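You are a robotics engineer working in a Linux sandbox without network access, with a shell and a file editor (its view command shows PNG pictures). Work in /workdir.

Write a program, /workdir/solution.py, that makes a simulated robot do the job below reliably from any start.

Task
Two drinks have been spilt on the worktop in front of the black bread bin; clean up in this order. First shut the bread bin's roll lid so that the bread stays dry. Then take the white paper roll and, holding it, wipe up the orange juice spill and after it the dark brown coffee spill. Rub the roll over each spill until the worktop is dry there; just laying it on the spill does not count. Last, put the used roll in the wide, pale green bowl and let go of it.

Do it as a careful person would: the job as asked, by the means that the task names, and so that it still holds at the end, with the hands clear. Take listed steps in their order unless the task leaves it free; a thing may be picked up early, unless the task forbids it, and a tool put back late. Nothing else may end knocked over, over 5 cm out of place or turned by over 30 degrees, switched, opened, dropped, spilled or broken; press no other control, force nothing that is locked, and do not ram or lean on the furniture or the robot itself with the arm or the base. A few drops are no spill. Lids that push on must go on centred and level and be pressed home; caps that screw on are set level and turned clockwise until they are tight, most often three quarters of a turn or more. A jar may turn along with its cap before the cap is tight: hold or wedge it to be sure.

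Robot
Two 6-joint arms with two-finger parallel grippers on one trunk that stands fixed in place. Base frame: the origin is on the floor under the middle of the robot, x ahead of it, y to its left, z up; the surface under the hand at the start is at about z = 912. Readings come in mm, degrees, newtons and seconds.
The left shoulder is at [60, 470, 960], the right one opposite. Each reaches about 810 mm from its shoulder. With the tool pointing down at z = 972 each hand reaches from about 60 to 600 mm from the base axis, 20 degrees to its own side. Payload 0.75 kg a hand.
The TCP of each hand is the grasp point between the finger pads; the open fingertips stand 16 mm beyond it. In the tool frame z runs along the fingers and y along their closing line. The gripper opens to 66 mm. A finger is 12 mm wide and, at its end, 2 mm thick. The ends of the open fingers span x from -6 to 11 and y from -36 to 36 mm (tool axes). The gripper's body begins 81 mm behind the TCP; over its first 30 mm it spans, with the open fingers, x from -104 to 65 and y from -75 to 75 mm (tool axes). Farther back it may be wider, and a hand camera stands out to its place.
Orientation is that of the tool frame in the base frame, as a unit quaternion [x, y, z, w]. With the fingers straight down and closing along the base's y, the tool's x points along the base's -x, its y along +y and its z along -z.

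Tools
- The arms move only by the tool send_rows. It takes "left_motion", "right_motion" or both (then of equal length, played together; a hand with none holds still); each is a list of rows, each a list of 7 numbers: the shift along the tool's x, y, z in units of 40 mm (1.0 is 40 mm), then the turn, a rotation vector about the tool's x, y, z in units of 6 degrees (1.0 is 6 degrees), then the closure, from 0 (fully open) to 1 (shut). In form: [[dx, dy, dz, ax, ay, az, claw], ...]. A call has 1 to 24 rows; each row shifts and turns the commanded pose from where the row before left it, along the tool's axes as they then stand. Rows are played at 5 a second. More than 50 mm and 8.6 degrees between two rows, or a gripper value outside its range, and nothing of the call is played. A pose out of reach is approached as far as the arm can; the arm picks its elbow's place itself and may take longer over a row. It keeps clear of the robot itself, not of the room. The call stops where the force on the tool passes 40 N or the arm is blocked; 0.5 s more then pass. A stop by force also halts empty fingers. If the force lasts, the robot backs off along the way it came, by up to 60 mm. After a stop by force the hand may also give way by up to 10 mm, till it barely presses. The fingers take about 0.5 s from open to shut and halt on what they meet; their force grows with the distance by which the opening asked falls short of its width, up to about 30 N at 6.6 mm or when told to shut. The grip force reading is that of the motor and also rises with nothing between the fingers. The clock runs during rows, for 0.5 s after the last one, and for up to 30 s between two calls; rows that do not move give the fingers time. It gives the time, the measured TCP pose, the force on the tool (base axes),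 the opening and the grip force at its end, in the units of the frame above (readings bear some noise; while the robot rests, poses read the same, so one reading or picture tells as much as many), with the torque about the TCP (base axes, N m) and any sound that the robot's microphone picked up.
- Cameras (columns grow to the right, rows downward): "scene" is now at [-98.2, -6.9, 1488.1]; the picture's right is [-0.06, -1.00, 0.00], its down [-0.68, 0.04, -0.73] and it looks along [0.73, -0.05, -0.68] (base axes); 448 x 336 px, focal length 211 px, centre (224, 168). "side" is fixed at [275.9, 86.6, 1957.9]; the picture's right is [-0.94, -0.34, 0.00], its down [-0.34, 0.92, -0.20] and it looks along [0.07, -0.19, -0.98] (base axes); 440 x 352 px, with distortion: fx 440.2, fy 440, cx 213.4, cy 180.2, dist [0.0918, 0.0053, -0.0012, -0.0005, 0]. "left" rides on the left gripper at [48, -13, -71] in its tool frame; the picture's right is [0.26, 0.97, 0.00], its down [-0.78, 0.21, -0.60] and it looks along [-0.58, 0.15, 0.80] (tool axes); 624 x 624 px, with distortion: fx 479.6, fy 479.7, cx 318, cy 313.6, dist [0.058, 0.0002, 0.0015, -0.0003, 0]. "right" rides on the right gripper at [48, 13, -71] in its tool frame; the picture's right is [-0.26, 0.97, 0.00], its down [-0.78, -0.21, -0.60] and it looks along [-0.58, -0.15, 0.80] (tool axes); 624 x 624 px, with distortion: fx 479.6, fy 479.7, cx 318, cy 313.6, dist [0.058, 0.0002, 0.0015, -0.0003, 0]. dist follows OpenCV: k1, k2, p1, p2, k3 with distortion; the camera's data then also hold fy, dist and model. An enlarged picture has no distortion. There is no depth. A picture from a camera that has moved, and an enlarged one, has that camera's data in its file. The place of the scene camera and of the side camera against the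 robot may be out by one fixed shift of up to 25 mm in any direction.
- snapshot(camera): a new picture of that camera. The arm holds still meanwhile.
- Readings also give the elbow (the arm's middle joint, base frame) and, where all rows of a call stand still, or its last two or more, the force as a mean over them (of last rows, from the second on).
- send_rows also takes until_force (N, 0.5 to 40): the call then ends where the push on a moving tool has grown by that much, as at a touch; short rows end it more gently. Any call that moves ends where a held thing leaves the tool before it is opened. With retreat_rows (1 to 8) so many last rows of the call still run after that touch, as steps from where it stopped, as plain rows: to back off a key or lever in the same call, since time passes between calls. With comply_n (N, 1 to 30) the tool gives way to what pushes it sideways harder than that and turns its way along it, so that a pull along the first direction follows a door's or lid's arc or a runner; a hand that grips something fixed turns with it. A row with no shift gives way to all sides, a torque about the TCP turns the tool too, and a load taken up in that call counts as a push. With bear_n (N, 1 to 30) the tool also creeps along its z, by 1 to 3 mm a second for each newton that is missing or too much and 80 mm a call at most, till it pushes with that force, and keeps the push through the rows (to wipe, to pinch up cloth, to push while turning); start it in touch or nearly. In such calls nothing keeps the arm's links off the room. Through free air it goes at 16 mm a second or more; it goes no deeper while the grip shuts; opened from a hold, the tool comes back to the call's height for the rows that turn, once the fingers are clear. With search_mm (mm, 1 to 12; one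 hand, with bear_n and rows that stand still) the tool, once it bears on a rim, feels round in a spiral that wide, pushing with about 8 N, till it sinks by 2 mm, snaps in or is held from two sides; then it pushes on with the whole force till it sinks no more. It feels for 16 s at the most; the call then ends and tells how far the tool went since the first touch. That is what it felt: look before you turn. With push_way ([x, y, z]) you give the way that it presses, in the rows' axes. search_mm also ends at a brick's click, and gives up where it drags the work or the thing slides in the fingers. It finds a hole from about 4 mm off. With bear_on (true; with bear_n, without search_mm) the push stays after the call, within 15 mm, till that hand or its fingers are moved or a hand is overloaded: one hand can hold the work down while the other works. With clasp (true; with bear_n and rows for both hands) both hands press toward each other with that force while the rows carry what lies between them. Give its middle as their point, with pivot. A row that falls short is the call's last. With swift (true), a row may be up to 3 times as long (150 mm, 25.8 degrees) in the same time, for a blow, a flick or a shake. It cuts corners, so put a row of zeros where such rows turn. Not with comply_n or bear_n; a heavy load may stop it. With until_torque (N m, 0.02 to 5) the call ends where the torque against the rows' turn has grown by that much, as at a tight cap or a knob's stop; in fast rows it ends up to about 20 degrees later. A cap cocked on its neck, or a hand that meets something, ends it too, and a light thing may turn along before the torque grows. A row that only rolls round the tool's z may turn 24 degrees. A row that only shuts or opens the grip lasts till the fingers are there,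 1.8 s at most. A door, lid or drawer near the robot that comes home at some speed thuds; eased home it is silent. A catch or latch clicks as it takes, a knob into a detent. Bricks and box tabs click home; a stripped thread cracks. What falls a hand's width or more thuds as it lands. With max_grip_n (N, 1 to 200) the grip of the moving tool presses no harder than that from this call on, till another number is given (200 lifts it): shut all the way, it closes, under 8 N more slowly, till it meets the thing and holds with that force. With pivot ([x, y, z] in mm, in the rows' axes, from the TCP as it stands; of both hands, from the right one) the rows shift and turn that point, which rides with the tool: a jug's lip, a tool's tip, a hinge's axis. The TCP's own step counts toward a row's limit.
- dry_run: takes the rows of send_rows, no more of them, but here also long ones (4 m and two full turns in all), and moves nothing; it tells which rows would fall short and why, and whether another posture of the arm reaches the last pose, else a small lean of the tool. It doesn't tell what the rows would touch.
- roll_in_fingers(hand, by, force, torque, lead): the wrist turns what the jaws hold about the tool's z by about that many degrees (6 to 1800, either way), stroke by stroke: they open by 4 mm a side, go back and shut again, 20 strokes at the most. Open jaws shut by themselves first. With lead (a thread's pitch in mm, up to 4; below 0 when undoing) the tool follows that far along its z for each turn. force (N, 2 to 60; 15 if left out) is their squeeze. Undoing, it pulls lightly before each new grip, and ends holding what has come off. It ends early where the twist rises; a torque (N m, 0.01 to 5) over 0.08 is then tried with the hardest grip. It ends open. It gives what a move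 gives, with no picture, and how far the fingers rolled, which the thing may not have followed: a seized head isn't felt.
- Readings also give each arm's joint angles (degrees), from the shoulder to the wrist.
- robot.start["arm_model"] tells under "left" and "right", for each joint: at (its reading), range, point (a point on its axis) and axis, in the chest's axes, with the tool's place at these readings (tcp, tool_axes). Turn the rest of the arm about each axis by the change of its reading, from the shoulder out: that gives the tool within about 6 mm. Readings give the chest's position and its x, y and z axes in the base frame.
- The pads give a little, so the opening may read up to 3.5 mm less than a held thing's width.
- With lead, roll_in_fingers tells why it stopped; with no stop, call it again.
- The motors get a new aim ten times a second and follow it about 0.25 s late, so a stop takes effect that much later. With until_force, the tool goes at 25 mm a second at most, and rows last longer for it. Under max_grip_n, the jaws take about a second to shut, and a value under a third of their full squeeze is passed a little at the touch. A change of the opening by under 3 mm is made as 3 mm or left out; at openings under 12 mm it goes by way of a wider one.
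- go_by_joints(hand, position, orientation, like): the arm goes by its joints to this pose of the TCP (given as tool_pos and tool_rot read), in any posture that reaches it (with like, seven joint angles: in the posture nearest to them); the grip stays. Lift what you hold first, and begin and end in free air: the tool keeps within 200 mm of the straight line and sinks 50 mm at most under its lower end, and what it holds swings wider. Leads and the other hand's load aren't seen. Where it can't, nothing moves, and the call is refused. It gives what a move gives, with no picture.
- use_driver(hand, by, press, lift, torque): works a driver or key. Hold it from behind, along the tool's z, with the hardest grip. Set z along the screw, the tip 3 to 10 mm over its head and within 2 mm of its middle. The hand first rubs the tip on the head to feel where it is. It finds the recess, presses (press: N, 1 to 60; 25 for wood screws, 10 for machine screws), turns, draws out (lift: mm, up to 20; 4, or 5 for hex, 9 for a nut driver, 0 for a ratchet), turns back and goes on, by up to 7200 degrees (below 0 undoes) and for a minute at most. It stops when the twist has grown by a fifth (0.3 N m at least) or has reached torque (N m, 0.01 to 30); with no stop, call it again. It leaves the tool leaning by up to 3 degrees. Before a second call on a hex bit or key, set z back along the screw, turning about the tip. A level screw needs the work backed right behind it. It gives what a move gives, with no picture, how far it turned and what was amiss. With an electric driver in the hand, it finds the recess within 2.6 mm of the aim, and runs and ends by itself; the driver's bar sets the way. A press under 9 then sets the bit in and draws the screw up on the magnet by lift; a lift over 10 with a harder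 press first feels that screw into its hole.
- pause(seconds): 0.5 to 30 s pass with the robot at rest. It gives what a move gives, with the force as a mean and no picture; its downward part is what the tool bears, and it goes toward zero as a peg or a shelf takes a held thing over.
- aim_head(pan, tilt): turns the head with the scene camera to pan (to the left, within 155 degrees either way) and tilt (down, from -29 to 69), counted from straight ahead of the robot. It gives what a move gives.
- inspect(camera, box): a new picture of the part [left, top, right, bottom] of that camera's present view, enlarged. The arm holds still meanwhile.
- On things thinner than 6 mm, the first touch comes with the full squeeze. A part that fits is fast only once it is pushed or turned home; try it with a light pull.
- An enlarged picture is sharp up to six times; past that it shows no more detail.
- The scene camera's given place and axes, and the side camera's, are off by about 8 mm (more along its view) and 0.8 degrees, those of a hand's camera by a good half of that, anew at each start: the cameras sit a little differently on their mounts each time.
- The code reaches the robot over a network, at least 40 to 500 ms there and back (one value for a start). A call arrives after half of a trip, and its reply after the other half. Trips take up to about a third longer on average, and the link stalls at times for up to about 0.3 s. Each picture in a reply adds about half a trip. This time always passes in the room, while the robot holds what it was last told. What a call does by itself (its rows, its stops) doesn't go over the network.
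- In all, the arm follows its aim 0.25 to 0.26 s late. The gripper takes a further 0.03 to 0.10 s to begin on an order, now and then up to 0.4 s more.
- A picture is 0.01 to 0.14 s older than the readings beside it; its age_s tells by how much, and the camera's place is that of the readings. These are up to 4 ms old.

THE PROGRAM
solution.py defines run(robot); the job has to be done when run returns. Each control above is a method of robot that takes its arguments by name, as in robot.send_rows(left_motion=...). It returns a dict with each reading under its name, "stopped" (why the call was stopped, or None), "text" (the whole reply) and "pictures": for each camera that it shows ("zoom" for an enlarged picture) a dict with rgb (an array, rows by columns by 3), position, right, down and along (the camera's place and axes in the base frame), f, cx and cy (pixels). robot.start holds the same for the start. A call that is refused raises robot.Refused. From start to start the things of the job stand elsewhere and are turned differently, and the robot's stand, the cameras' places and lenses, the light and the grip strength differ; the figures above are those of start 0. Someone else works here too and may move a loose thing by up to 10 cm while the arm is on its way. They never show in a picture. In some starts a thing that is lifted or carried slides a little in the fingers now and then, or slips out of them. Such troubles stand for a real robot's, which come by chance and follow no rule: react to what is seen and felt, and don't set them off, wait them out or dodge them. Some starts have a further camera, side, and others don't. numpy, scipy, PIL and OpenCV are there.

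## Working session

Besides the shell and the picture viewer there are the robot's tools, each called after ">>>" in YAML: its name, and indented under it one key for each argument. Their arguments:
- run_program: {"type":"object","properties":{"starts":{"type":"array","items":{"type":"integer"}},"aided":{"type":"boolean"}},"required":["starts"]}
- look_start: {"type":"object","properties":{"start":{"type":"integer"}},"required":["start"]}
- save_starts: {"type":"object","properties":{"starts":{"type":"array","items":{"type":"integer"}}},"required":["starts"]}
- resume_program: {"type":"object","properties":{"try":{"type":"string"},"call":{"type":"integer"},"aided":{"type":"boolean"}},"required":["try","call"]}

Start 0 reads:
clock: 0.0
left_tool_pos: [300.4, 470.1, 1186.9]
left_tool_rot: [0.001, 1.0, -0.001, -0.004]
left_wrist_force: [-0.1, -0.3, 0.2]
left_wrist_torque: [-0.01, -0.04, 0.02]
left_finger_gap: 65.9
left_grasp_force: 0.0
left_joint angles: [-0.1, -17.2, 0.0, 83.1, 0.1, 114.6, -0.2]
left_elbow: [28.1, 470.0, 1264.0]
right_tool_pos: [308.6, -283.4, 1189.8]
right_tool_rot: [0.0, 1.0, -0.003, -0.003]
right_wrist_force: [-0.3, -0.1, -0.5]
right_wrist_torque: [0.03, -0.08, -0.01]
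right_finger_gap: 65.9
right_grasp_force: 0.0
right_joint angles: [37.0, -3.7, 0.0, 68.8, -0.1, 115.3, 36.9]
right_elbow: [92.1, -446.0, 1263.1]
chest position: [-0.1, 0.0, 959.9]
chest axes: [[1.0, 0.0, 0.0], [0.0, 1.0, 0.0], [0.0, 0.0, 1.0]]
head pan, tilt: [-3.6, 42.8]
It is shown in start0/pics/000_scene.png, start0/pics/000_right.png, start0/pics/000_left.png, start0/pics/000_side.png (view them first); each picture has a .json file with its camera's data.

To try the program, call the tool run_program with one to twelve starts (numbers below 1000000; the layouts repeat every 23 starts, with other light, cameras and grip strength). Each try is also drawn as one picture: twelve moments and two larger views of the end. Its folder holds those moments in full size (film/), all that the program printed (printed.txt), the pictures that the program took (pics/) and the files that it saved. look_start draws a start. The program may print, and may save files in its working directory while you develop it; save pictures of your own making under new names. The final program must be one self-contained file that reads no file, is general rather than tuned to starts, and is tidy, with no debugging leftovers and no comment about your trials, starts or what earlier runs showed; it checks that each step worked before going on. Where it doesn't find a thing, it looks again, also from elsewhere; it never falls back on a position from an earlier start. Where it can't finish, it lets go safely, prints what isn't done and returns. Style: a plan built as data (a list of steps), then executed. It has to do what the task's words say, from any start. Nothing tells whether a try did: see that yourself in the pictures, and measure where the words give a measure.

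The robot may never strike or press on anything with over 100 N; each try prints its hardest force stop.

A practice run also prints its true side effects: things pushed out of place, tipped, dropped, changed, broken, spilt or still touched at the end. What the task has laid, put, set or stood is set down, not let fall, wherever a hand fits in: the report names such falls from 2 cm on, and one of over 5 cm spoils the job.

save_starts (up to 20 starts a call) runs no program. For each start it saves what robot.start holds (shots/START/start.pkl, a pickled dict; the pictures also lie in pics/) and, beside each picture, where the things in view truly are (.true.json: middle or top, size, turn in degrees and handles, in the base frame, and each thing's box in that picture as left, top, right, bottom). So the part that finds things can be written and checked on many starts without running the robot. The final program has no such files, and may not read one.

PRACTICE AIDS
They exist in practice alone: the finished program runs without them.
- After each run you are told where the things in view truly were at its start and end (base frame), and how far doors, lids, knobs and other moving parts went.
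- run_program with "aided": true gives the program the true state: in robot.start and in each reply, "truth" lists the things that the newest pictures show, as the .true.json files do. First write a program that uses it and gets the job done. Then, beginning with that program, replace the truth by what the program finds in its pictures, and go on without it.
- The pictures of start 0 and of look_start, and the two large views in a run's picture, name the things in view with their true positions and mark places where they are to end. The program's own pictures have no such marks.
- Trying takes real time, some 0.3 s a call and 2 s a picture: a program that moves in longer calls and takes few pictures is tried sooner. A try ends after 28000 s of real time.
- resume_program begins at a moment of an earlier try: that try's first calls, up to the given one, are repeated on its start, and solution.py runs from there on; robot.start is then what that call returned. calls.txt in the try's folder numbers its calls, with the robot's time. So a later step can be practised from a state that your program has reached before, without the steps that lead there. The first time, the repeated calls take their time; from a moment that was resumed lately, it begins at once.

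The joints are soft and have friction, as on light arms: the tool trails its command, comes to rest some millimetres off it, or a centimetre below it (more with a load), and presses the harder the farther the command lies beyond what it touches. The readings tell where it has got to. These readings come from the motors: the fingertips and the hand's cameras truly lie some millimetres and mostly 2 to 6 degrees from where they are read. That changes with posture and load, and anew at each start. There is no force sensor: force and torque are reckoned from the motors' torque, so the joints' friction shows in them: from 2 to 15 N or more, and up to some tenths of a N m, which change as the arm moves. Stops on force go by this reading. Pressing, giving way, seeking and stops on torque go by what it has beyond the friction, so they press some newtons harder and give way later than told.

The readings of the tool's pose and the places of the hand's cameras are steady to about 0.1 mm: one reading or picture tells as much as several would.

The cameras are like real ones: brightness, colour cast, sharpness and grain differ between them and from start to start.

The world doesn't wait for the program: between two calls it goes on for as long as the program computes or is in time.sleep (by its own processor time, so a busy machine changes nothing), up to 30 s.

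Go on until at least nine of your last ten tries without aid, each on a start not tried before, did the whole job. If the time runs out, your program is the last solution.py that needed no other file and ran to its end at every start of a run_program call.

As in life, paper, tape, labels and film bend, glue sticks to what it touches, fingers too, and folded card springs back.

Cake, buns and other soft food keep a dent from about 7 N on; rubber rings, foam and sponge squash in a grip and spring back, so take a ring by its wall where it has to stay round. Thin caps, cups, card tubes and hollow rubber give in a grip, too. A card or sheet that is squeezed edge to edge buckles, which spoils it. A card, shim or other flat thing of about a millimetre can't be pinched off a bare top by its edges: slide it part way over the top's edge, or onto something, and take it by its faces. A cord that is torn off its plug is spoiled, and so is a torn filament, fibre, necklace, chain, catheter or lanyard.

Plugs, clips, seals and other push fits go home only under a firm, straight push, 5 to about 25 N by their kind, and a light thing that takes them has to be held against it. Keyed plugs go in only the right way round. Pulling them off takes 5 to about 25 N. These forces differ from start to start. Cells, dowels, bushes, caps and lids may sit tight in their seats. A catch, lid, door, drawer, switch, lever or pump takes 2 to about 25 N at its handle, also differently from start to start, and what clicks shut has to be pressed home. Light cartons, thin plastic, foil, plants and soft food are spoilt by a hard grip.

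```bash
cd /workdir; ls -laR . | head -50; cat start0/pics/*.json; nproc; python3 -V
```

```text
.:
total 16
drwxr-xr-x  4 agent agent 4096 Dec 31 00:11 .
drwxr-xr-x 22 root  root  4096 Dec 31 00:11 ..
drwxr-xr-x  2 agent agent 4096 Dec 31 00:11 pics
drwxr-xr-x  3 agent agent 4096 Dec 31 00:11 start0

./pics:
total 8
drwxr-xr-x 2 agent agent 4096 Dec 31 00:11 .
drwxr-xr-x 4 agent agent 4096 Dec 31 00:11 ..

./start0:
total 12
drwxr-xr-x 3 agent agent 4096 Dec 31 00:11 .
drwxr-xr-x 4 agent agent 4096 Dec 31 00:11 ..
drwxr-xr-x 2 agent agent 4096 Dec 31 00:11 pics

./start0/pics:
total 1584
drwxr-xr-x 2 agent agent   4096 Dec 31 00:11 .
drwxr-xr-x 3 agent agent   4096 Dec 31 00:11 ..
-rw-r--r-- 1 agent agent    272 Jan  1  1970 000_left.json
-rw-r--r-- 1 agent agent 546087 Jan  1  1970 000_left.png
-rw-r--r-- 1 agent agent    275 Jan  1  1970 000_right.json
-rw-r--r-- 1 agent agent 540202 Jan  1  1970 000_right.png
-rw-r--r-- 1 agent agent    194 Jan  1  1970 000_scene.json
-rw-r--r-- 1 agent agent 230001 Jan  1  1970 000_scene.png
-rw-r--r-- 1 agent agent    272 Jan  1  1970 000_side.json
-rw-r--r-- 1 agent agent 271586 Jan  1  1970 000_side.png
{"position": [252.7, 458.3, 1258.1], "right": [-0.2559, 0.9667, 0.0017], "down": [0.7799, 0.2054, 0.5911], "along": [0.5711, 0.1525, -0.8066], "f": 479.6, "cx": 318.0, "cy": 313.6, "fy": 479.7, "dist": [0.058, 0.0002, 0.0015, -0.0003, 0], "model": "radial", "age_s": 0.02}{"position": [259.4, -269.4, 1261.4], "right": [0.2548, 0.967, -0.0066], "down": [0.7792, -0.2013, 0.5935], "along": [0.5726, -0.1563, -0.8048], "f": 479.6, "cx": 318.0, "cy": 313.6, "fy": 479.7, "dist": [0.058, 0.0002, 0.0015, -0.0003, 0], "model": "radial", "age_s": 0.048}{"position": [-98.2, -6.9, 1488.1], "right": [-0.0631, -0.998, 0.0], "down": [-0.678, 0.0429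, -0.7338], "along": [0.7324, -0.0463, -0.6793], "f": 211.4, "cx": 224.0, "cy": 168.0, "age_s": 0.048}{"position": [275.9, 86.6, 1957.9], "right": [-0.9391, -0.3436, 0.0], "down": [-0.3364, 0.9194, -0.2037], "along": [0.07, -0.1913, -0.979], "f": 440.2, "cx": 213.4, "cy": 180.2, "fy": 440.0, "dist": [0.0918, 0.0053, -0.0012, -0.0005, 0], "model": "radial", "age_s": 0.046}2
Python 3.13.15
```

View /workdir/start0/pics/000_scene.png

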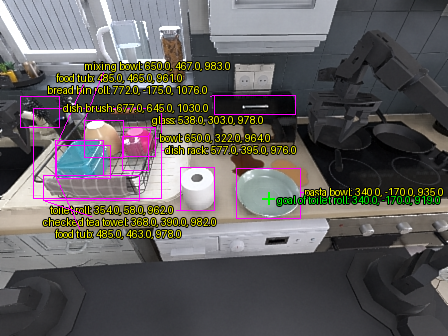

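View /workdir/start0/pics/000_right.png

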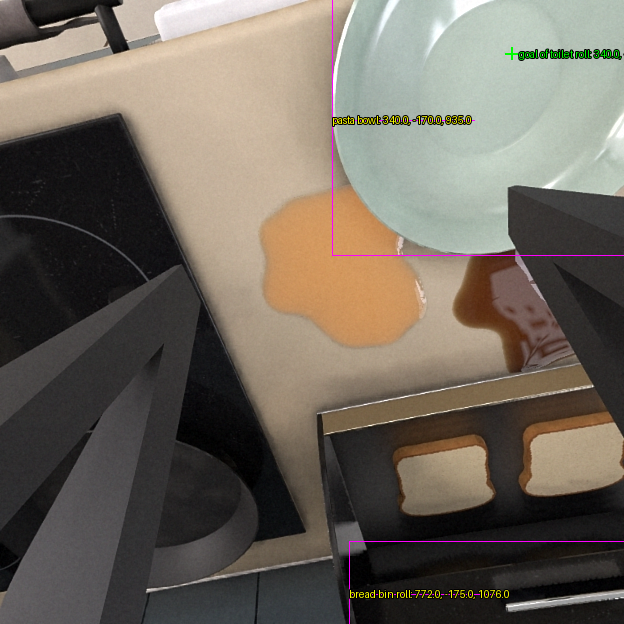

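View /workdir/start0/pics/000_left.png

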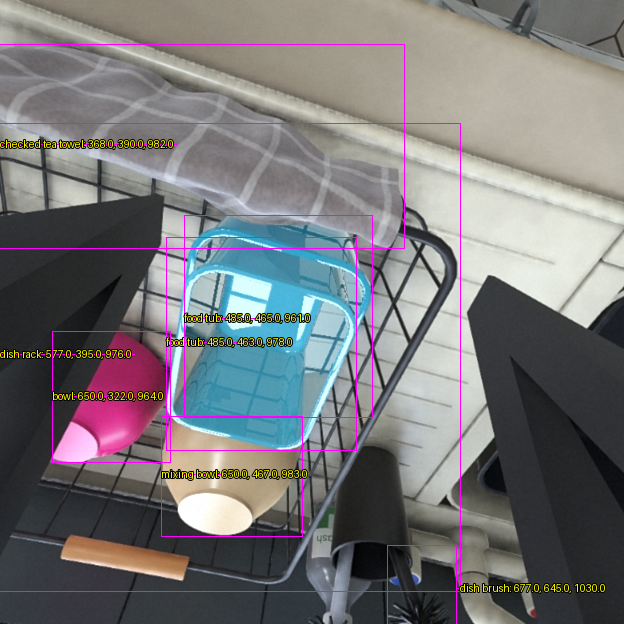

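View /workdir/start0/pics/000_side.png

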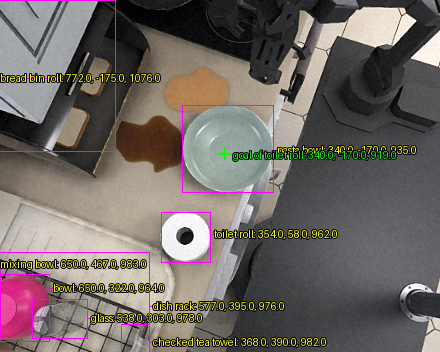

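>>> save_starts:
  starts: [0,1,2,3,4,5,6,7,8,9,10,11]

```text
shots/0: start.pkl, pics/000_scene.true.json, pics/000_right.true.json, pics/000_left.true.json, pics/000_side.true.json
shots/1: start.pkl, pics/000_scene.true.json, pics/000_right.true.json, pics/000_left.true.json, pics/000_side.true.json
shots/2: start.pkl, pics/000_scene.true.json, pics/000_right.true.json, pics/000_left.true.json, pics/000_side.true.json
shots/3: start.pkl, pics/000_scene.true.json, pics/000_right.true.json, pics/000_left.true.json, pics/000_side.true.json
shots/4: start.pkl, pics/000_scene.true.json, pics/000_right.true.json, pics/000_left.true.json, pics/000_side.true.json
shots/5: start.pkl, pics/000_scene.true.json, pics/000_right.true.json, pics/000_left.true.json, pics/000_side.true.json
shots/6: start.pkl, pics/000_scene.true.json, pics/000_right.true.json, pics/000_left.true.json, pics/000_side.true.json
shots/7: start.pkl, pics/000_scene.true.json, pics/000_right.true.json, pics/000_left.true.json, pics/000_side.true.json
shots/8: start.pkl, pics/000_scene.true.json, pics/000_right.true.json, pics/000_left.true.json, pics/000_side.true.json
shots/9: start.pkl, pics/000_scene.true.json, pics/000_right.true.json, pics/000_left.true.json, pics/000_side.true.json
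shots/10: start.pkl, pics/000_scene.true.json, pics/000_right.true.json, pics/000_left.true.json, pics/000_side.true.json
shots/11: start.pkl, pics/000_scene.true.json, pics/000_right.true.json, pics/000_left.true.json, pics/000_side.true.json
```

```bash
cd /workdir; ls shots/0 shots/0/pics; cat shots/0/pics/000_scene.true.json; echo; cat shots/0/pics/000_side.true.json; echo; python3 -c "
import pickle
d=pickle.load(open('shots/0/start.pkl','rb'))
for k,v in d.items():
    if k=='pictures':
        for c,p in v.items(): print(c,{a:(b if a!='rgb' else b.shape) for a,b in p.items()})
    else: print(k,repr(v))
"; pip list 2>/dev/null
```

```text
shots/0:
pics
start.pkl

shots/0/pics:
000_left.json
000_left.png
000_left.true.json
000_right.json
000_right.png
000_right.true.json
000_scene.json
000_scene.png
000_scene.true.json
000_side.json
000_side.png
000_side.true.json
{"time_s": 0.0, "things": [{"name": "bread bin roll", "centre": [772.0, -175.0, 1076.0], "handles": [[677.0, -175.0, 1083.0]], "moves": "turns", "axis": [0.0, 1.0, 0.0], "pivot": [765.0, -175.0, 942.0], "now": 48.0, "shut_open": [0.0, 68.0], "box": [214, 95, 295, 114]}, {"name": "toilet roll", "centre": [354.0, 58.0, 962.0], "size": [104.0, 104.0, 100.0], "yaw": -164.0, "tilt": 0, "foot_top_z": [912.0, 1012.0], "box": [180, 167, 214, 210]}, {"name": "pasta bowl4", "top": [340.0, -170.0, 919.0], "size": [95.0, 95.0], "yaw": 0.0}, {"name": "checked tea towel", "centre": [368.0, 390.0, 982.0], "corners": [[371.0, 513.0, 1003.0], [349.0, 515.0, 969.0], [354.0, 274.0, 1023.0], [377.0, 264.0, 931.0]], "top_z": 1025.0, "own_corners": [[377.0, 264.0, 931.0], [393.0, 476.0, 920.0], [349.0, 515.0, 969.0], [361.0, 284.0, 941.0]], "lies_open": 0.25, "box": [43, 175, 139, 200]}, {"name": "pasta bowl", "centre": [340.0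, -170.0, 935.0], "size": [210.0, 205.0, 47.0], "yaw": 0.0, "tilt": 0, "foot_top_z": [912.0, 959.0], "box": [236, 168, 300, 218]}, {"name": "food tub", "centre": [485.0, 463.0, 978.0], "size": [146.0, 101.0, 100.0], "yaw": 0.0, "tilt": 1, "foot_top_z": [927.0, 1029.0], "box": [55, 140, 103, 175]}, {"name": "food tub", "centre": [485.0, 465.0, 961.0], "size": [160.0, 115.0, 75.0], "yaw": 0.0, "tilt": 1, "foot_top_z": [923.0, 1000.0], "box": [56, 145, 110, 178]}, {"name": "glass", "centre": [538.0, 303.0, 978.0], "size": [72.0, 70.0, 110.0], "yaw": 0.0, "tilt": 176, "foot_top_z": [920.0, 1036.0], "box": [122, 136, 148, 170]}, {"name": "dish rack", "centre": [577.0, 395.0, 976.0], "size": [446.0, 335.0, 120.0], "yaw": 0.0, "tilt": 0, "foot_top_z": [914.0, 1037.0], "handles": [[789.0, 395.0, 1026.0]], "box": [33, 108, 161, 198]}, {"name": "mixing bowl", "centre": [650.0, 467.0, 983.0], "size": [140.0, 136.0, 115.0], "yaw": 0.0, "tilt": 179, "foot_top_z": [924.0, 1041.0], "box": [84, 120, 123, 157]}, {"name": "dish brush", "centre": [677.0, 645.0, 1030.0], "size": [42.0, 42.0, 225.0], "yaw": 1.0, "tilt": 16, "foot_top_z": [914.0, 1146.0], "handles": [[675.0, 646.0, 1037.0]], "box": [20, 96, 59, 127]}, {"name": "bowl", "centre": [650.0, 322.0, 964.0], "size": [136.0, 133.0, 79.0], "yaw": 0.0, "tilt": 180, "foot_top_z": [924.0, 1004.0], "box": [123, 127, 155, 156]}]}
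{"time_s": 0.0, "things": [{"name": "bread bin roll", "centre": [772.0, -175.0, 1076.0], "handles": [[677.0, -175.0, 1083.0]], "moves": "turns", "axis": [0.0, 1.0, 0.0], "pivot": [765.0, -175.0, 942.0], "now": 48.0, "shut_open": [0.0, 68.0], "box": [-1, 0, 115, 151]}, {"name": "toilet roll", "centre": [354.0, 58.0, 962.0], "size": [104.0, 104.0, 100.0], "yaw": -164.0, "tilt": 0, "foot_top_z": [912.0, 1012.0], "box": [161, 212, 210, 262]}, {"name": "pasta bowl4", "top": [340.0, -170.0, 919.0], "size": [95.0, 95.0], "yaw": 0.0}, {"name": "checked tea towel", "centre": [368.0, 390.0, 982.0], "corners": [[371.0, 513.0, 1003.0], [349.0, 515.0, 969.0], [354.0, 274.0, 1023.0], [377.0, 264.0, 931.0]], "top_z": 1025.0, "own_corners": [[377.0, 264.0, 931.0], [393.0, 476.0, 920.0], [349.0, 515.0, 969.0], [361.0, 284.0, 941.0]], "lies_open": 0.25, "box": [121, 324, 149, 361]}, {"name": "pasta bowl", "centre": [340.0, -170.0, 935.0], "size": [210.0, 205.0, 47.0], "yaw": 0.0, "tilt": 0, "foot_top_z": [912.0, 959.0], "box": [182, 105, 273, 192]}, {"name": "food tub", "centre": [485.0, 463.0, 978.0], "size": [146.0, 101.0, 100.0], "yaw": 0.0, "tilt": 1, "foot_top_z": [927.0, 1029.0]}, {"name": "food tub", "centre": [485.0, 465.0, 961.0], "size": [160.0, 115.0, 75.0], "yaw": 0.0, "tilt": 1, "foot_top_z": [923.0, 1000.0]}, {"name": "glass", "centre": [538.0, 303.0, 978.0], "size": [72.0, 70.0, 110.0], "yaw": 0.0, "tilt": 176, "foot_top_z": [920.0, 1036.0], "box": [32, 299, 87, 338]}, {"name": "dish rack", "centre": [577.0, 395.0, 976.0], "size": [446.0, 335.0, 120.0], "yaw": 0.0, "tilt": 0, "foot_top_z": [914.0, 1037.0], "handles": [[789.0, 395.0, 1026.0]], "box": [-18, 252, 149, 364]}, {"name": "mixing bowl", "centre": [650.0, 467.0, 983.0], "size": [140.0, 136.0, 115.0], "yaw": 0.0, "tilt":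 179, "foot_top_z": [924.0, 1041.0], "box": [-18, 339, 19, 364]}, {"name": "dish brush", "centre": [677.0, 645.0, 1030.0], "size": [42.0, 42.0, 225.0], "yaw": 1.0, "tilt": 16, "foot_top_z": [914.0, 1146.0], "handles": [[675.0, 646.0, 1037.0]]}, {"name": "bowl", "centre": [650.0, 322.0, 964.0], "size": [136.0, 133.0, 79.0], "yaw": 0.0, "tilt": 180, "foot_top_z": [924.0, 1004.0], "box": [-17, 274, 49, 341]}]}
stopped None
text 'clock: 0.0\nleft_tool_pos: [300.4, 470.1, 1186.9]\nleft_tool_rot: [0.001, 1.0, -0.001, -0.004]\nleft_wrist_force: [-0.1, -0.3, 0.2]\nleft_wrist_torque: [-0.01, -0.04, 0.02]\nleft_finger_gap: 65.9\nleft_grasp_force: 0.0\nleft_joint angles: [-0.1, -17.2, 0.0, 83.1, 0.1, 114.6, -0.2]\nleft_elbow: [28.1, 470.0, 1264.0]\nright_tool_pos: [308.6, -283.4, 1189.8]\nright_tool_rot: [0.0, 1.0, -0.003, -0.003]\nright_wrist_force: [-0.3, -0.1, -0.5]\nright_wrist_torque: [0.03, -0.08, -0.01]\nright_finger_gap: 65.9\nright_grasp_force: 0.0\nright_joint angles: [37.0, -3.7, 0.0, 68.8, -0.1, 115.3, 36.9]\nright_elbow: [92.1, -446.0, 1263.1]\nchest position: [-0.1, 0.0, 959.9]\nchest axes: [[1.0, 0.0, 0.0], [0.0, 1.0, 0.0], [0.0, 0.0, 1.0]]\nhead pan, tilt: [-3.6, 42.8]'
clock 0.0
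left_tool_pos [300.4, 470.1, 1186.9]
left_tool_rot [0.001, 1.0, -0.001, -0.004]
left_wrist_force [-0.1, -0.3, 0.2]
left_wrist_torque [-0.01, -0.04, 0.02]
left_finger_gap 65.9
left_grasp_force 0.0
left_joint angles [-0.1, -17.2, 0.0, 83.1, 0.1, 114.6, -0.2]
left_elbow [28.1, 470.0, 1264.0]
right_tool_pos [308.6, -283.4, 1189.8]
right_tool_rot [0.0, 1.0, -0.003, -0.003]
right_wrist_force [-0.3, -0.1, -0.5]
right_wrist_torque [0.03, -0.08, -0.01]
right_finger_gap 65.9
right_grasp_force 0.0
right_joint angles [37.0, -3.7, 0.0, 68.8, -0.1, 115.3, 36.9]
right_elbow [92.1, -446.0, 1263.1]
chest position [-0.1, 0.0, 959.9]
chest axes [[1.0, 0.0, 0.0], [0.0, 1.0, 0.0], [0.0, 0.0, 1.0]]
head pan, tilt [-3.6, 42.8]
scene {'position': array([ -98.2,   -6.9, 1488.1]), 'right': array([-0.0631, -0.998 ,  0.    ]), 'down': array([-0.678 ,  0.0429, -0.7338]), 'along': array([ 0.7324, -0.0463, -0.6793]), 'f': 211.4, 'cx': 224.0, 'cy': 168.0, 'age_s': 0.048, 'rgb': (336, 448, 3)}
right {'position': array([ 259.4, -269.4, 1261.4]), 'right': array([ 0.2548,  0.967 , -0.0066]), 'down': array([ 0.7792, -0.2013,  0.5935]), 'along': array([ 0.5726, -0.1563, -0.8048]), 'f': 479.6, 'cx': 318.0, 'cy': 313.6, 'fy': 479.7, 'dist': array([ 0.058 ,  0.0002,  0.0015, -0.0003,  0.    ]), 'model': 'radial', 'age_s': 0.048, 'rgb': (624, 624, 3)}
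left {'position': array([ 252.7,  458.3, 1258.1]), 'right': array([-0.2559,  0.9667,  0.0017]), 'down': array([0.7799, 0.2054, 0.5911]), 'along': array([ 0.5711,  0.1525, -0.8066]), 'f': 479.6, 'cx': 318.0, 'cy': 313.6, 'fy': 479.7, 'dist': array([ 0.058 ,  0.0002,  0.0015, -0.0003,  0.    ]), 'model': 'radial', 'age_s': 0.02, 'rgb': (624, 624, 3)}
side {'position': array([ 275.9,   86.6, 1957.9]), 'right': array([-0.9391, -0.3436,  0.    ]), 'down': array([-0.3364,  0.9194, -0.2037]), 'along': array([ 0.07  , -0.1913, -0.979 ]), 'f': 440.2, 'cx': 213.4, 'cy': 180.2, 'fy': 440.0, 'dist': array([ 0.0918,  0.0053, -0.0012, -0.0005,  0.    ]), 'model': 'radial', 'age_s': 0.046, 'rgb': (352, 440, 3)}
arm_model {'left': {'at': [-0.09, -17.21, 0.0, 83.1, 0.05, 114.55, -0.2], 'range': [[-175.0, 175.0], [-104.0, 70.0], [0.0, 0.0], [2.0, 178.0], [-175.0, 175.0], [-105.0, 126.0], [-175.0, 175.0]], 'point': [[60.0, 470.0, -48.1], [60.0, 470.0, 0.0], [60.0, 470.0, 0.0], [28.1, 470.0, 304.2], [210.7, 470.2, 385.9], [301.9, 470.4, 426.7], [301.1, 470.3, 322.0]], 'axis': [[0.0, 0.0, -1.0], [-0.0015, 1.0, 0.0], [0.0, 0.0, 0.0], [-0.0015, 1.0, 0.0], [-0.9127, -0.0014, -0.4085], [-0.0012, 1.0, -0.0009], [0.0077, 0.0009, 1.0]], 'slides': [False, False, False, False, False, False, False], 'tcp': [300.5, 470.2, 227.0], 'tool_axes': [[-1.0, 0.0016, 0.0069], [0.0015, 1.0, -0.0009], [-0.0069, -0.0009, -1.0]]}, 'right': {'at': [36.95, -3.67, 0.0, 68.8, -0.09, 115.35, 36.89], 'range': [[-175.0, 175.0], [-104.0, 70.0], [0.0, 0.0], [2.0, 178.0], [-175.0, 175.0], [-105.0, 126.0], [-175.0, 175.0]], 'point': [[60.0, -470.0, -48.0], [60.0, -470.0, 0.0], [60.0, -470.0, 0.0], [92.1, -445.8, 303.2], [237.2, -336.7, 387.3], [309.7, -282.2, 429.4], [309.1, -282.9, 324.6]], 'axis': [[0.0, 0.0, 1.0], [-0.6011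, 0.7992, 0.0], [0.0, 0.0, 0.0], [-0.6011, 0.7992, 0.0], [0.7251, 0.5454, 0.4205], [-0.6006, 0.7996, -0.0014], [-0.0058, -0.0062, -1.0]], 'slides': [False, False, False, False, False, False, False], 'tcp': [308.6, -283.4, 229.6], 'tool_axes': [[-1.0, 0.0004, 0.005], [0.0003, 1.0, -0.0062], [-0.005, -0.0062, -1.0]]}}
```

>>> save_starts:
  starts: [12,13,14,15,16,17,18,19,20,21,22,23,24,25,26,27,28,29,30,31]

```text
shots/12: start.pkl, pics/000_scene.true.json, pics/000_right.true.json, pics/000_left.true.json, pics/000_side.true.json
shots/13: start.pkl, pics/000_scene.true.json, pics/000_right.true.json, pics/000_left.true.json, pics/000_side.true.json
shots/14: start.pkl, pics/000_scene.true.json, pics/000_right.true.json, pics/000_left.true.json, pics/000_side.true.json
shots/15: start.pkl, pics/000_scene.true.json, pics/000_right.true.json, pics/000_left.true.json, pics/000_side.true.json
shots/16: start.pkl, pics/000_scene.true.json, pics/000_right.true.json, pics/000_left.true.json, pics/000_side.true.json
shots/17: start.pkl, pics/000_scene.true.json, pics/000_right.true.json, pics/000_left.true.json, pics/000_side.true.json
shots/18: start.pkl, pics/000_scene.true.json, pics/000_right.true.json, pics/000_left.true.json, pics/000_side.true.json
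shots/19: start.pkl, pics/000_scene.true.json, pics/000_right.true.json, pics/000_left.true.json, pics/000_side.true.json
shots/20: start.pkl, pics/000_scene.true.json, pics/000_right.true.json, pics/000_left.true.json, pics/000_side.true.json
shots/21: start.pkl, pics/000_scene.true.json, pics/000_right.true.json, pics/000_left.true.json, pics/000_side.true.json
shots/22: start.pkl, pics/000_scene.true.json, pics/000_right.true.json, pics/000_left.true.json, pics/000_side.true.json
shots/23: start.pkl, pics/000_scene.true.json, pics/000_right.true.json, pics/000_left.true.json, pics/000_side.true.json
shots/24: start.pkl, pics/000_scene.true.json, pics/000_right.true.json, pics/000_left.true.json, pics/000_side.true.json
shots/25: start.pkl, pics/000_scene.true.json, pics/000_right.true.json, pics/000_left.true.json, pics/000_side.true.json
shots/26: start.pkl, pics/000_scene.true.json, pics/000_right.true.json, pics/000_left.true.json, pics/000_side.true.json
shots/27: start.pkl, pics/000_scene.true.json, pics/000_right.true.json, pics/000_left.true.json, pics/000_side.true.json
shots/28: start.pkl, pics/000_scene.true.json, pics/000_right.true.json, pics/000_left.true.json, pics/000_side.true.json
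shots/29: start.pkl, pics/000_scene.true.json, pics/000_right.true.json, pics/000_left.true.json, pics/000_side.true.json
shots/30: start.pkl, pics/000_scene.true.json, pics/000_right.true.json, pics/000_left.true.json, pics/000_side.true.json
shots/31: start.pkl, pics/000_scene.true.json, pics/000_right.true.json, pics/000_left.true.json, pics/000_side.true.json
```

```bash
cd /workdir; mkdir -p dev; cat > dev/summ.py <<'E'
import pickle, json, glob, os
for s in sorted(int(x) for x in os.listdir('shots')):
    d=pickle.load(open(f'shots/{s}/start.pkl','rb'))
    th={}
    for f in glob.glob(f'shots/{s}/pics/*.true.json'):
        for t in json.load(open(f))['things']: th[t['name']]=t
    b=th.get('bread bin roll',{}); r=th.get('toilet roll',{}); p=th.get('pasta bowl',{})
    print(s, list(d['pictures']), 'bin',b.get('handles'),b.get('pivot'),b.get('axis'),b.get('now'),'\n   roll',r.get('centre'),r.get('size'),r.get('tilt'),'bowl',p.get('centre'),p.get('size'),'\n   L',d['left_tool_pos'],'R',d['right_tool_pos'],d['chest position'],d['head pan, tilt'], th.get('dish rack',{}).get('centre'), th.get('dish rack',{}).get('yaw'), [k for k in th if k not in ('bread bin roll','toilet roll','pasta bowl','pasta bowl4','checked tea towel','food tub','glass','dish rack','mixing bowl','dish brush','bowl')])
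E
python3 dev/summ.py
```

```text
0 ['scene', 'right', 'left', 'side'] bin [[677.0, -175.0, 1083.0]] [765.0, -175.0, 942.0] [0.0, 1.0, 0.0] 48.0 
   roll [354.0, 58.0, 962.0] [104.0, 104.0, 100.0] 0 bowl [340.0, -170.0, 935.0] [210.0, 205.0, 47.0] 
   L [300.4, 470.1, 1186.9] R [308.6, -283.4, 1189.8] [-0.1, 0.0, 959.9] [-3.6, 42.8] [577.0, 395.0, 976.0] 0.0 []
1 ['scene', 'right', 'left', 'side'] bin [[727.0, -175.0, 1083.0]] [815.0, -175.0, 942.0] [0.0, 1.0, 0.0] 48.0 
   roll [410.0, 20.0, 962.0] [104.0, 104.0, 100.0] 0 bowl [390.0, -170.0, 935.0] [210.0, 205.0, 47.0] 
   L [300.8, 469.8, 1184.9] R [297.4, -192.5, 1188.8] [0.0, 0.1, 960.1] [1.8, 37.5] [627.0, 395.0, 976.0] 0.0 ['washing machine power button', 'washing machine program dial', 'washing machine start button']
2 ['scene', 'right', 'left', 'side'] bin [[727.0, -175.0, 1083.0]] [815.0, -175.0, 942.0] [0.0, 1.0, 0.0] 48.0 
   roll [366.0, 52.0, 962.0] [104.0, 104.0, 100.0] 0 bowl [397.0, -162.0, 935.0] [210.0, 205.0, 47.0] 
   L [300.8, 469.9, 1184.8] R [296.4, -194.3, 1188.8] [0.2, 0.1, 960.0] [-18.2, 42.3] [627.0, 395.0, 976.0] 0.0 ['washing machine power button', 'washing machine program dial', 'washing machine start button']
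3 ['scene', 'right', 'left', 'side'] bin [[727.0, -175.0, 1083.0]] [815.0, -175.0, 942.0] [0.0, 1.0, 0.0] 48.0 
   roll [482.0, 41.0, 962.0] [104.0, 104.0, 100.0] 0 bowl [390.0, -170.0, 935.0] [210.0, 205.0, 47.0] 
   L [300.2, 470.2, 1186.2] R [277.3, -220.9, 1188.9] [-0.0, 0.2, 960.0] [-6.0, 42.4] [627.0, 395.0, 976.0] 0.0 ['washing machine power button', 'washing machine start button', 'washing machine program dial']
4 ['scene', 'right', 'left', 'side'] bin [[677.0, -225.0, 1083.0]] [765.0, -225.0, 942.0] [0.0, 1.0, 0.0] 48.0 
   roll [394.0, -9.0, 962.0] [104.0, 104.0, 100.0] 0 bowl [340.0, -220.0, 935.0] [210.0, 205.0, 47.0] 
   L [300.3, 470.4, 1187.8] R [283.0, -308.5, 1189.9] [-0.2, -0.1, 960.0] [-21.5, 38.2] [577.0, 345.0, 976.0] 0.0 ['washing machine power button', 'washing machine start button', 'bottle brush']
5 ['scene', 'right', 'left', 'side'] bin [[677.0, -175.0, 1083.0]] [765.0, -175.0, 942.0] [0.0, 1.0, 0.0] 48.0 
   roll [324.0, -1.0, 962.0] [104.0, 104.0, 100.0] 0 bowl [340.0, -170.0, 935.0] [210.0, 205.0, 47.0] 
   L [300.6, 470.4, 1185.0] R [308.9, -282.5, 1189.1] [-0.1, 0.1, 959.8] [-17.0, 42.7] [577.0, 395.0, 976.0] 0.0 []
6 ['scene', 'right', 'left', 'side'] bin [[677.0, -175.0, 1083.0]] [765.0, -175.0, 942.0] [0.0, 1.0, 0.0] 48.0 
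   roll [353.0, 33.0, 962.0] [104.0, 104.0, 100.0] 0 bowl [340.0, -170.0, 935.0] [210.0, 205.0, 47.0] 
   L [300.6, 470.5, 1184.4] R [296.9, -192.8, 1188.4] [-0.1, 0.2, 959.9] [-15.6, 37.4] [577.0, 395.0, 976.0] 0.0 ['washing machine program dial', 'washing machine start button']
7 ['scene', 'right', 'left', 'side'] bin [[677.0, -225.0, 1083.0]] [765.0, -225.0, 942.0] [0.0, 1.0, 0.0] 48.0 
   roll [428.0, 3.0, 964.0] [104.0, 104.0, 100.0] 2 bowl [340.0, -220.0, 935.0] [210.0, 205.0, 47.0] 
   L [300.8, 470.4, 1186.3] R [296.3, -295.6, 1189.7] [0.1, 0.1, 960.1] [-9.3, 32.2] [577.0, 345.0, 976.0] 0.0 ['washing machine start button', 'bottle brush']
8 ['scene', 'right', 'left', 'side'] bin [[727.0, -175.0, 1083.0]] [815.0, -175.0, 942.0] [0.0, 1.0, 0.0] 48.0 
   roll [362.0, 62.0, 962.0] [104.0, 104.0, 100.0] 0 bowl [390.0, -170.0, 935.0] [210.0, 205.0, 47.0] 
   L [300.2, 470.1, 1186.2] R [286.9, -207.7, 1189.2] [0.0, -0.1, 959.9] [-3.0, 35.2] [627.0, 395.0, 976.0] 0.0 ['washing machine power button', 'washing machine program dial', 'washing machine start button']
9 ['scene', 'right', 'left', 'side'] bin [[727.0, -175.0, 1083.0]] [815.0, -175.0, 942.0] [0.0, 1.0, 0.0] 48.0 
   roll [419.0, 32.0, 962.0] [104.0, 104.0, 100.0] 0 bowl [390.0, -173.0, 935.0] [210.0, 205.0, 47.0] 
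   L [300.8, 470.1, 1187.5] R [268.7, -231.2, 1189.8] [0.0, 0.1, 960.0] [2.3, 45.1] [627.0, 395.0, 976.0] 0.0 ['washing machine power button', 'washing machine start button', 'washing machine program dial']
10 ['scene', 'right', 'left', 'side'] bin [[727.0, -175.0, 1083.0]] [815.0, -175.0, 942.0] [0.0, 1.0, 0.0] 48.0 
   roll [403.0, 39.0, 962.0] [104.0, 104.0, 100.0] 0 bowl [390.0, -170.0, 935.0] [210.0, 205.0, 47.0] 
   L [301.0, 470.2, 1185.9] R [301.7, -186.7, 1189.1] [-0.0, 0.2, 960.0] [-0.3, 35.2] [627.0, 395.0, 976.0] 0.0 ['washing machine power button', 'washing machine program dial', 'washing machine start button']
11 ['scene', 'right', 'left', 'side'] bin [[727.0, -175.0, 1083.0]] [815.0, -175.0, 942.0] [0.0, 1.0, 0.0] 48.0 
   roll [404.0, 39.0, 962.0] [104.0, 104.0, 100.0] 0 bowl [390.0, -170.0, 935.0] [210.0, 205.0, 47.0] 
   L [300.9, 469.8, 1186.5] R [295.9, -195.8, 1188.5] [0.2, -0.0, 960.0] [-13.8, 43.9] [627.0, 395.0, 976.0] 0.0 ['washing machine power button', 'washing machine program dial', 'washing machine start button']
12 ['scene', 'right', 'left', 'side'] bin [[677.0, -175.0, 1083.0]] [765.0, -175.0, 942.0] [0.0, 1.0, 0.0] 48.0 
   roll [375.0, 40.0, 962.0] [104.0, 104.0, 100.0] 0 bowl [340.0, -170.0, 935.0] [210.0, 205.0, 47.0] 
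   L [300.8, 470.0, 1184.7] R [274.1, -225.3, 1188.9] [0.2, 0.1, 959.9] [5.4, 41.5] [577.0, 395.0, 976.0] 0.0 ['washing machine power button', 'washing machine start button', 'washing machine program dial']
13 ['scene', 'right', 'left', 'side'] bin [[727.0, -175.0, 1083.0]] [815.0, -175.0, 942.0] [0.0, 1.0, 0.0] 48.0 
   roll [415.0, 44.0, 962.0] [104.0, 104.0, 100.0] 0 bowl [390.0, -170.0, 935.0] [210.0, 205.0, 47.0] 
   L [301.0, 470.5, 1185.8] R [292.7, -199.7, 1188.8] [0.1, 0.0, 960.1] [-14.5, 42.8] [627.0, 395.0, 976.0] 0.0 ['washing machine power button', 'washing machine program dial', 'washing machine start button']
14 ['scene', 'right', 'left', 'side'] bin [[727.0, -175.0, 1083.0]] [815.0, -175.0, 942.0] [0.0, 1.0, 0.0] 48.0 
   roll [382.0, 80.0, 962.0] [104.0, 104.0, 100.0] 0 bowl [390.0, -170.0, 935.0] [210.0, 205.0, 47.0] 
   L [300.7, 469.6, 1187.3] R [303.8, -183.8, 1189.2] [0.1, -0.0, 960.0] [-1.2, 39.7] [627.0, 395.0, 976.0] 0.0 ['washing machine power button', 'washing machine program dial', 'washing machine start button']
15 ['scene', 'right', 'left', 'side'] bin [[677.0, -175.0, 1083.0]] [765.0, -175.0, 942.0] [0.0, 1.0, 0.0] 48.0 
   roll [477.0, 29.0, 962.0] [104.0, 104.0, 100.0] 0 bowl [340.0, -170.0, 935.0] [210.0, 205.0, 47.0] 
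   L [301.1, 470.7, 1185.3] R [274.8, -223.1, 1189.3] [-0.0, 0.2, 960.0] [-18.7, 38.9] [577.0, 395.0, 976.0] 0.0 ['washing machine start button', 'washing machine program dial']
16 ['scene', 'right', 'left', 'side'] bin [[727.0, -175.0, 1083.0]] [815.0, -175.0, 942.0] [0.0, 1.0, 0.0] 48.0 
   roll [506.0, 14.0, 962.0] [104.0, 104.0, 100.0] 0 bowl [396.0, -179.0, 935.0] [210.0, 205.0, 47.0] 
   L [300.9, 469.9, 1186.0] R [274.1, -225.1, 1189.2] [-0.1, 0.1, 960.0] [-21.1, 30.5] [627.0, 395.0, 976.0] 0.0 ['washing machine power button', 'washing machine start button', 'washing machine program dial']
17 ['scene', 'right', 'left', 'side'] bin [[727.0, -175.0, 1083.0]] [815.0, -175.0, 942.0] [0.0, 1.0, 0.0] 48.0 
   roll [474.0, 48.0, 962.0] [104.0, 104.0, 100.0] 0 bowl [390.0, -170.0, 935.0] [210.0, 205.0, 47.0] 
   L [301.0, 469.8, 1185.7] R [293.2, -199.3, 1188.8] [-0.1, -0.1, 959.9] [-10.3, 44.2] [627.0, 395.0, 976.0] 0.0 ['washing machine power button', 'washing machine program dial', 'washing machine start button']
18 ['scene', 'right', 'left', 'side'] bin [[677.0, -175.0, 1083.0]] [765.0, -175.0, 942.0] [0.0, 1.0, 0.0] 48.0 
   roll [394.0, 36.0, 962.0] [104.0, 104.0, 100.0] 0 bowl [356.0, -175.0, 935.0] [210.0, 205.0, 47.0] 
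   L [300.8, 470.4, 1186.0] R [281.1, -215.9, 1189.0] [0.0, -0.1, 960.0] [-8.5, 34.2] [577.0, 395.0, 976.0] 0.0 ['washing machine power button', 'washing machine start button', 'washing machine program dial']
19 ['scene', 'right', 'left', 'side'] bin [[727.0, -175.0, 1083.0]] [815.0, -175.0, 942.0] [0.0, 1.0, 0.0] 48.0 
   roll [504.0, 30.0, 962.0] [104.0, 104.0, 100.0] 0 bowl [390.0, -170.0, 935.0] [210.0, 205.0, 47.0] 
   L [300.7, 470.1, 1184.5] R [276.7, -220.6, 1189.0] [-0.0, 0.0, 959.9] [-9.8, 45.1] [627.0, 395.0, 976.0] 0.0 ['washing machine power button', 'washing machine start button', 'washing machine program dial']
20 ['scene', 'right', 'left', 'side'] bin [[677.0, -175.0, 1083.0]] [765.0, -175.0, 942.0] [0.0, 1.0, 0.0] 48.0 
   roll [455.0, 27.0, 962.0] [104.0, 104.0, 100.0] 0 bowl [340.0, -170.0, 935.0] [210.0, 205.0, 47.0] 
   L [300.8, 469.8, 1185.3] R [274.5, -223.8, 1189.2] [-0.0, 0.0, 959.9] [-0.9, 43.3] [577.0, 395.0, 976.0] 0.0 ['washing machine program dial']
21 ['scene', 'right', 'left', 'side'] bin [[727.0, -175.0, 1083.0]] [815.0, -175.0, 942.0] [0.0, 1.0, 0.0] 48.0 
   roll [389.0, 54.0, 962.0] [104.0, 104.0, 100.0] 0 bowl [390.0, -170.0, 935.0] [210.0, 205.0, 47.0] 
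   L [300.4, 470.1, 1185.2] R [302.6, -185.2, 1188.4] [-0.1, -0.1, 959.9] [-12.3, 40.2] [627.0, 395.0, 976.0] 0.0 ['washing machine power button', 'washing machine program dial', 'washing machine start button']
22 ['scene', 'right', 'left', 'side'] bin [[677.0, -175.0, 1083.0]] [765.0, -175.0, 942.0] [0.0, 1.0, 0.0] 48.0 
   roll [384.0, 41.0, 962.0] [104.0, 104.0, 100.0] 0 bowl [348.0, -163.0, 935.0] [210.0, 205.0, 47.0] 
   L [300.5, 470.0, 1187.7] R [281.4, -215.1, 1189.3] [0.0, 0.0, 959.9] [-14.3, 37.2] [577.0, 395.0, 976.0] 0.0 ['washing machine power button', 'washing machine start button', 'washing machine program dial']
23 ['scene', 'right', 'left', 'side'] bin [[677.0, -175.0, 1083.0]] [765.0, -175.0, 942.0] [0.0, 1.0, 0.0] 48.0 
   roll [354.0, 58.0, 962.0] [104.0, 104.0, 100.0] 0 bowl [340.0, -170.0, 935.0] [210.0, 205.0, 47.0] 
   L [300.2, 470.0, 1187.3] R [272.4, -227.5, 1189.2] [0.0, -0.2, 959.9] [-7.7, 39.8] [577.0, 395.0, 976.0] 0.0 ['washing machine power button', 'washing machine start button', 'washing machine program dial']
24 ['scene', 'right', 'left', 'side'] bin [[727.0, -175.0, 1083.0]] [815.0, -175.0, 942.0] [0.0, 1.0, 0.0] 48.0 
   roll [410.0, 20.0, 962.0] [104.0, 104.0, 100.0] 0 bowl [390.0, -170.0, 935.0] [210.0, 205.0, 47.0] 
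   L [300.5, 469.9, 1185.6] R [285.5, -209.6, 1189.3] [-0.0, 0.0, 959.8] [-17.8, 38.2] [627.0, 395.0, 976.0] 0.0 ['washing machine power button', 'washing machine program dial', 'washing machine start button']
25 ['scene', 'right', 'left', 'side'] bin [[727.0, -175.0, 1083.0]] [815.0, -175.0, 942.0] [0.0, 1.0, 0.0] 48.0 
   roll [366.0, 52.0, 962.0] [104.0, 104.0, 100.0] 0 bowl [397.0, -162.0, 935.0] [210.0, 205.0, 47.0] 
   L [300.6, 469.9, 1185.2] R [302.0, -186.4, 1188.9] [-0.1, 0.1, 960.1] [-12.4, 38.4] [627.0, 395.0, 976.0] 0.0 ['washing machine power button', 'washing machine program dial', 'washing machine start button']
26 ['scene', 'right', 'left', 'side'] bin [[727.0, -175.0, 1083.0]] [815.0, -175.0, 942.0] [0.0, 1.0, 0.0] 48.0 
   roll [482.0, 41.0, 962.0] [104.0, 104.0, 100.0] 0 bowl [390.0, -170.0, 935.0] [210.0, 205.0, 47.0] 
   L [300.3, 470.4, 1186.4] R [292.3, -201.0, 1188.9] [-0.1, 0.1, 960.0] [-19.8, 36.4] [627.0, 395.0, 976.0] 0.0 ['washing machine power button', 'washing machine program dial', 'washing machine start button']
27 ['scene', 'right', 'left', 'side'] bin [[677.0, -225.0, 1083.0]] [765.0, -225.0, 942.0] [0.0, 1.0, 0.0] 48.0 
   roll [394.0, -9.0, 962.0] [104.0, 104.0, 100.0] 0 bowl [340.0, -220.0, 935.0] [210.0, 205.0, 47.0] 
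   L [300.2, 470.2, 1187.7] R [277.1, -221.1, 1189.4] [-0.1, -0.1, 959.9] [-8.9, 39.2] [577.0, 345.0, 976.0] 0.0 ['washing machine program dial', 'washing machine power button', 'bottle brush', 'washing machine start button']
28 ['scene', 'right', 'left', 'side'] bin [[677.0, -175.0, 1083.0]] [765.0, -175.0, 942.0] [0.0, 1.0, 0.0] 48.0 
   roll [324.0, -1.0, 962.0] [104.0, 104.0, 100.0] 0 bowl [340.0, -170.0, 935.0] [210.0, 205.0, 47.0] 
   L [300.8, 470.5, 1184.3] R [291.2, -202.0, 1188.5] [-0.1, -0.1, 960.1] [-4.3, 44.4] [577.0, 395.0, 976.0] 0.0 ['washing machine program dial', 'washing machine start button']
29 ['scene', 'right', 'left', 'side'] bin [[677.0, -175.0, 1083.0]] [765.0, -175.0, 942.0] [0.0, 1.0, 0.0] 48.0 
   roll [353.0, 33.0, 962.0] [104.0, 104.0, 100.0] 0 bowl [340.0, -170.0, 935.0] [210.0, 205.0, 47.0] 
   L [300.6, 470.4, 1185.2] R [310.9, -280.2, 1189.4] [-0.1, -0.0, 959.8] [-3.8, 39.6] [577.0, 395.0, 976.0] 0.0 []
30 ['scene', 'right', 'left', 'side'] bin [[677.0, -225.0, 1083.0]] [765.0, -225.0, 942.0] [0.0, 1.0, 0.0] 48.0 
   roll [428.0, 3.0, 964.0] [104.0, 104.0, 100.0] 2 bowl [340.0, -220.0, 935.0] [210.0, 205.0, 47.0] 
   L [300.9, 470.3, 1186.3] R [265.0, -234.9, 1189.6] [0.0, -0.1, 959.8] [-13.9, 40.2] [577.0, 345.0, 976.0] 0.0 ['washing machine power button', 'washing machine program dial', 'bottle brush', 'washing machine start button']
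31 ['scene', 'right', 'left', 'side'] bin [[727.0, -175.0, 1083.0]] [815.0, -175.0, 942.0] [0.0, 1.0, 0.0] 48.0 
   roll [362.0, 62.0, 962.0] [104.0, 104.0, 100.0] 0 bowl [390.0, -170.0, 935.0] [210.0, 205.0, 47.0] 
   L [300.1, 470.1, 1186.1] R [290.7, -203.1, 1189.2] [0.0, 0.4, 959.9] [4.9, 39.6] [627.0, 395.0, 976.0] 0.0 ['washing machine power button', 'washing machine program dial', 'washing machine start button']
```

```bash
cd /workdir; cat > dev/mont.py <<'E'
import sys
from PIL import Image, ImageDraw
def mont(files,out,cols,size=None,labels=None):
    ims=[Image.open(f).convert('RGB') if isinstance(f,str) else f for f in files]
    if size: ims=[i.resize(size,Image.LANCZOS) for i in ims]
    w=max(i.width for i in ims);h=max(i.height for i in ims)
    rows=(len(ims)+cols-1)//cols
    M=Image.new('RGB',(w*cols,h*rows))
    for k,i in enumerate(ims):
        M.paste(i,((k%cols)*w,(k//cols)*h))
        l=labels[k] if labels else (files[k] if isinstance(files[k],str) else str(k))
        ImageDraw.Draw(M).text(((k%cols)*w+3,(k//cols)*h+3),l[-40:],fill=(255,255,0))
    M.save(out)
if __name__=='__main__':
    out=sys.argv[1];cols=int(sys.argv[2]);w=int(sys.argv[3])
    f=sys.argv[4:]
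    i=Image.open(f[0])
    mont(f,out,cols,(w,int(w*i.height/i.width)))
E
python3 dev/mont.py dev/m1.png 4 448 $(for i in $(seq 0 11); do echo shots/$i/pics/000_scene.png; done)
python3 dev/mont.py dev/m2.png 4 440 $(for i in $(seq 0 11); do echo shots/$i/pics/000_side.png; done)
python3 dev/mont.py dev/m3.png 4 440 $(for i in $(seq 0 11); do echo shots/$i/pics/000_right.png; done)
```

```text
(no output)
```

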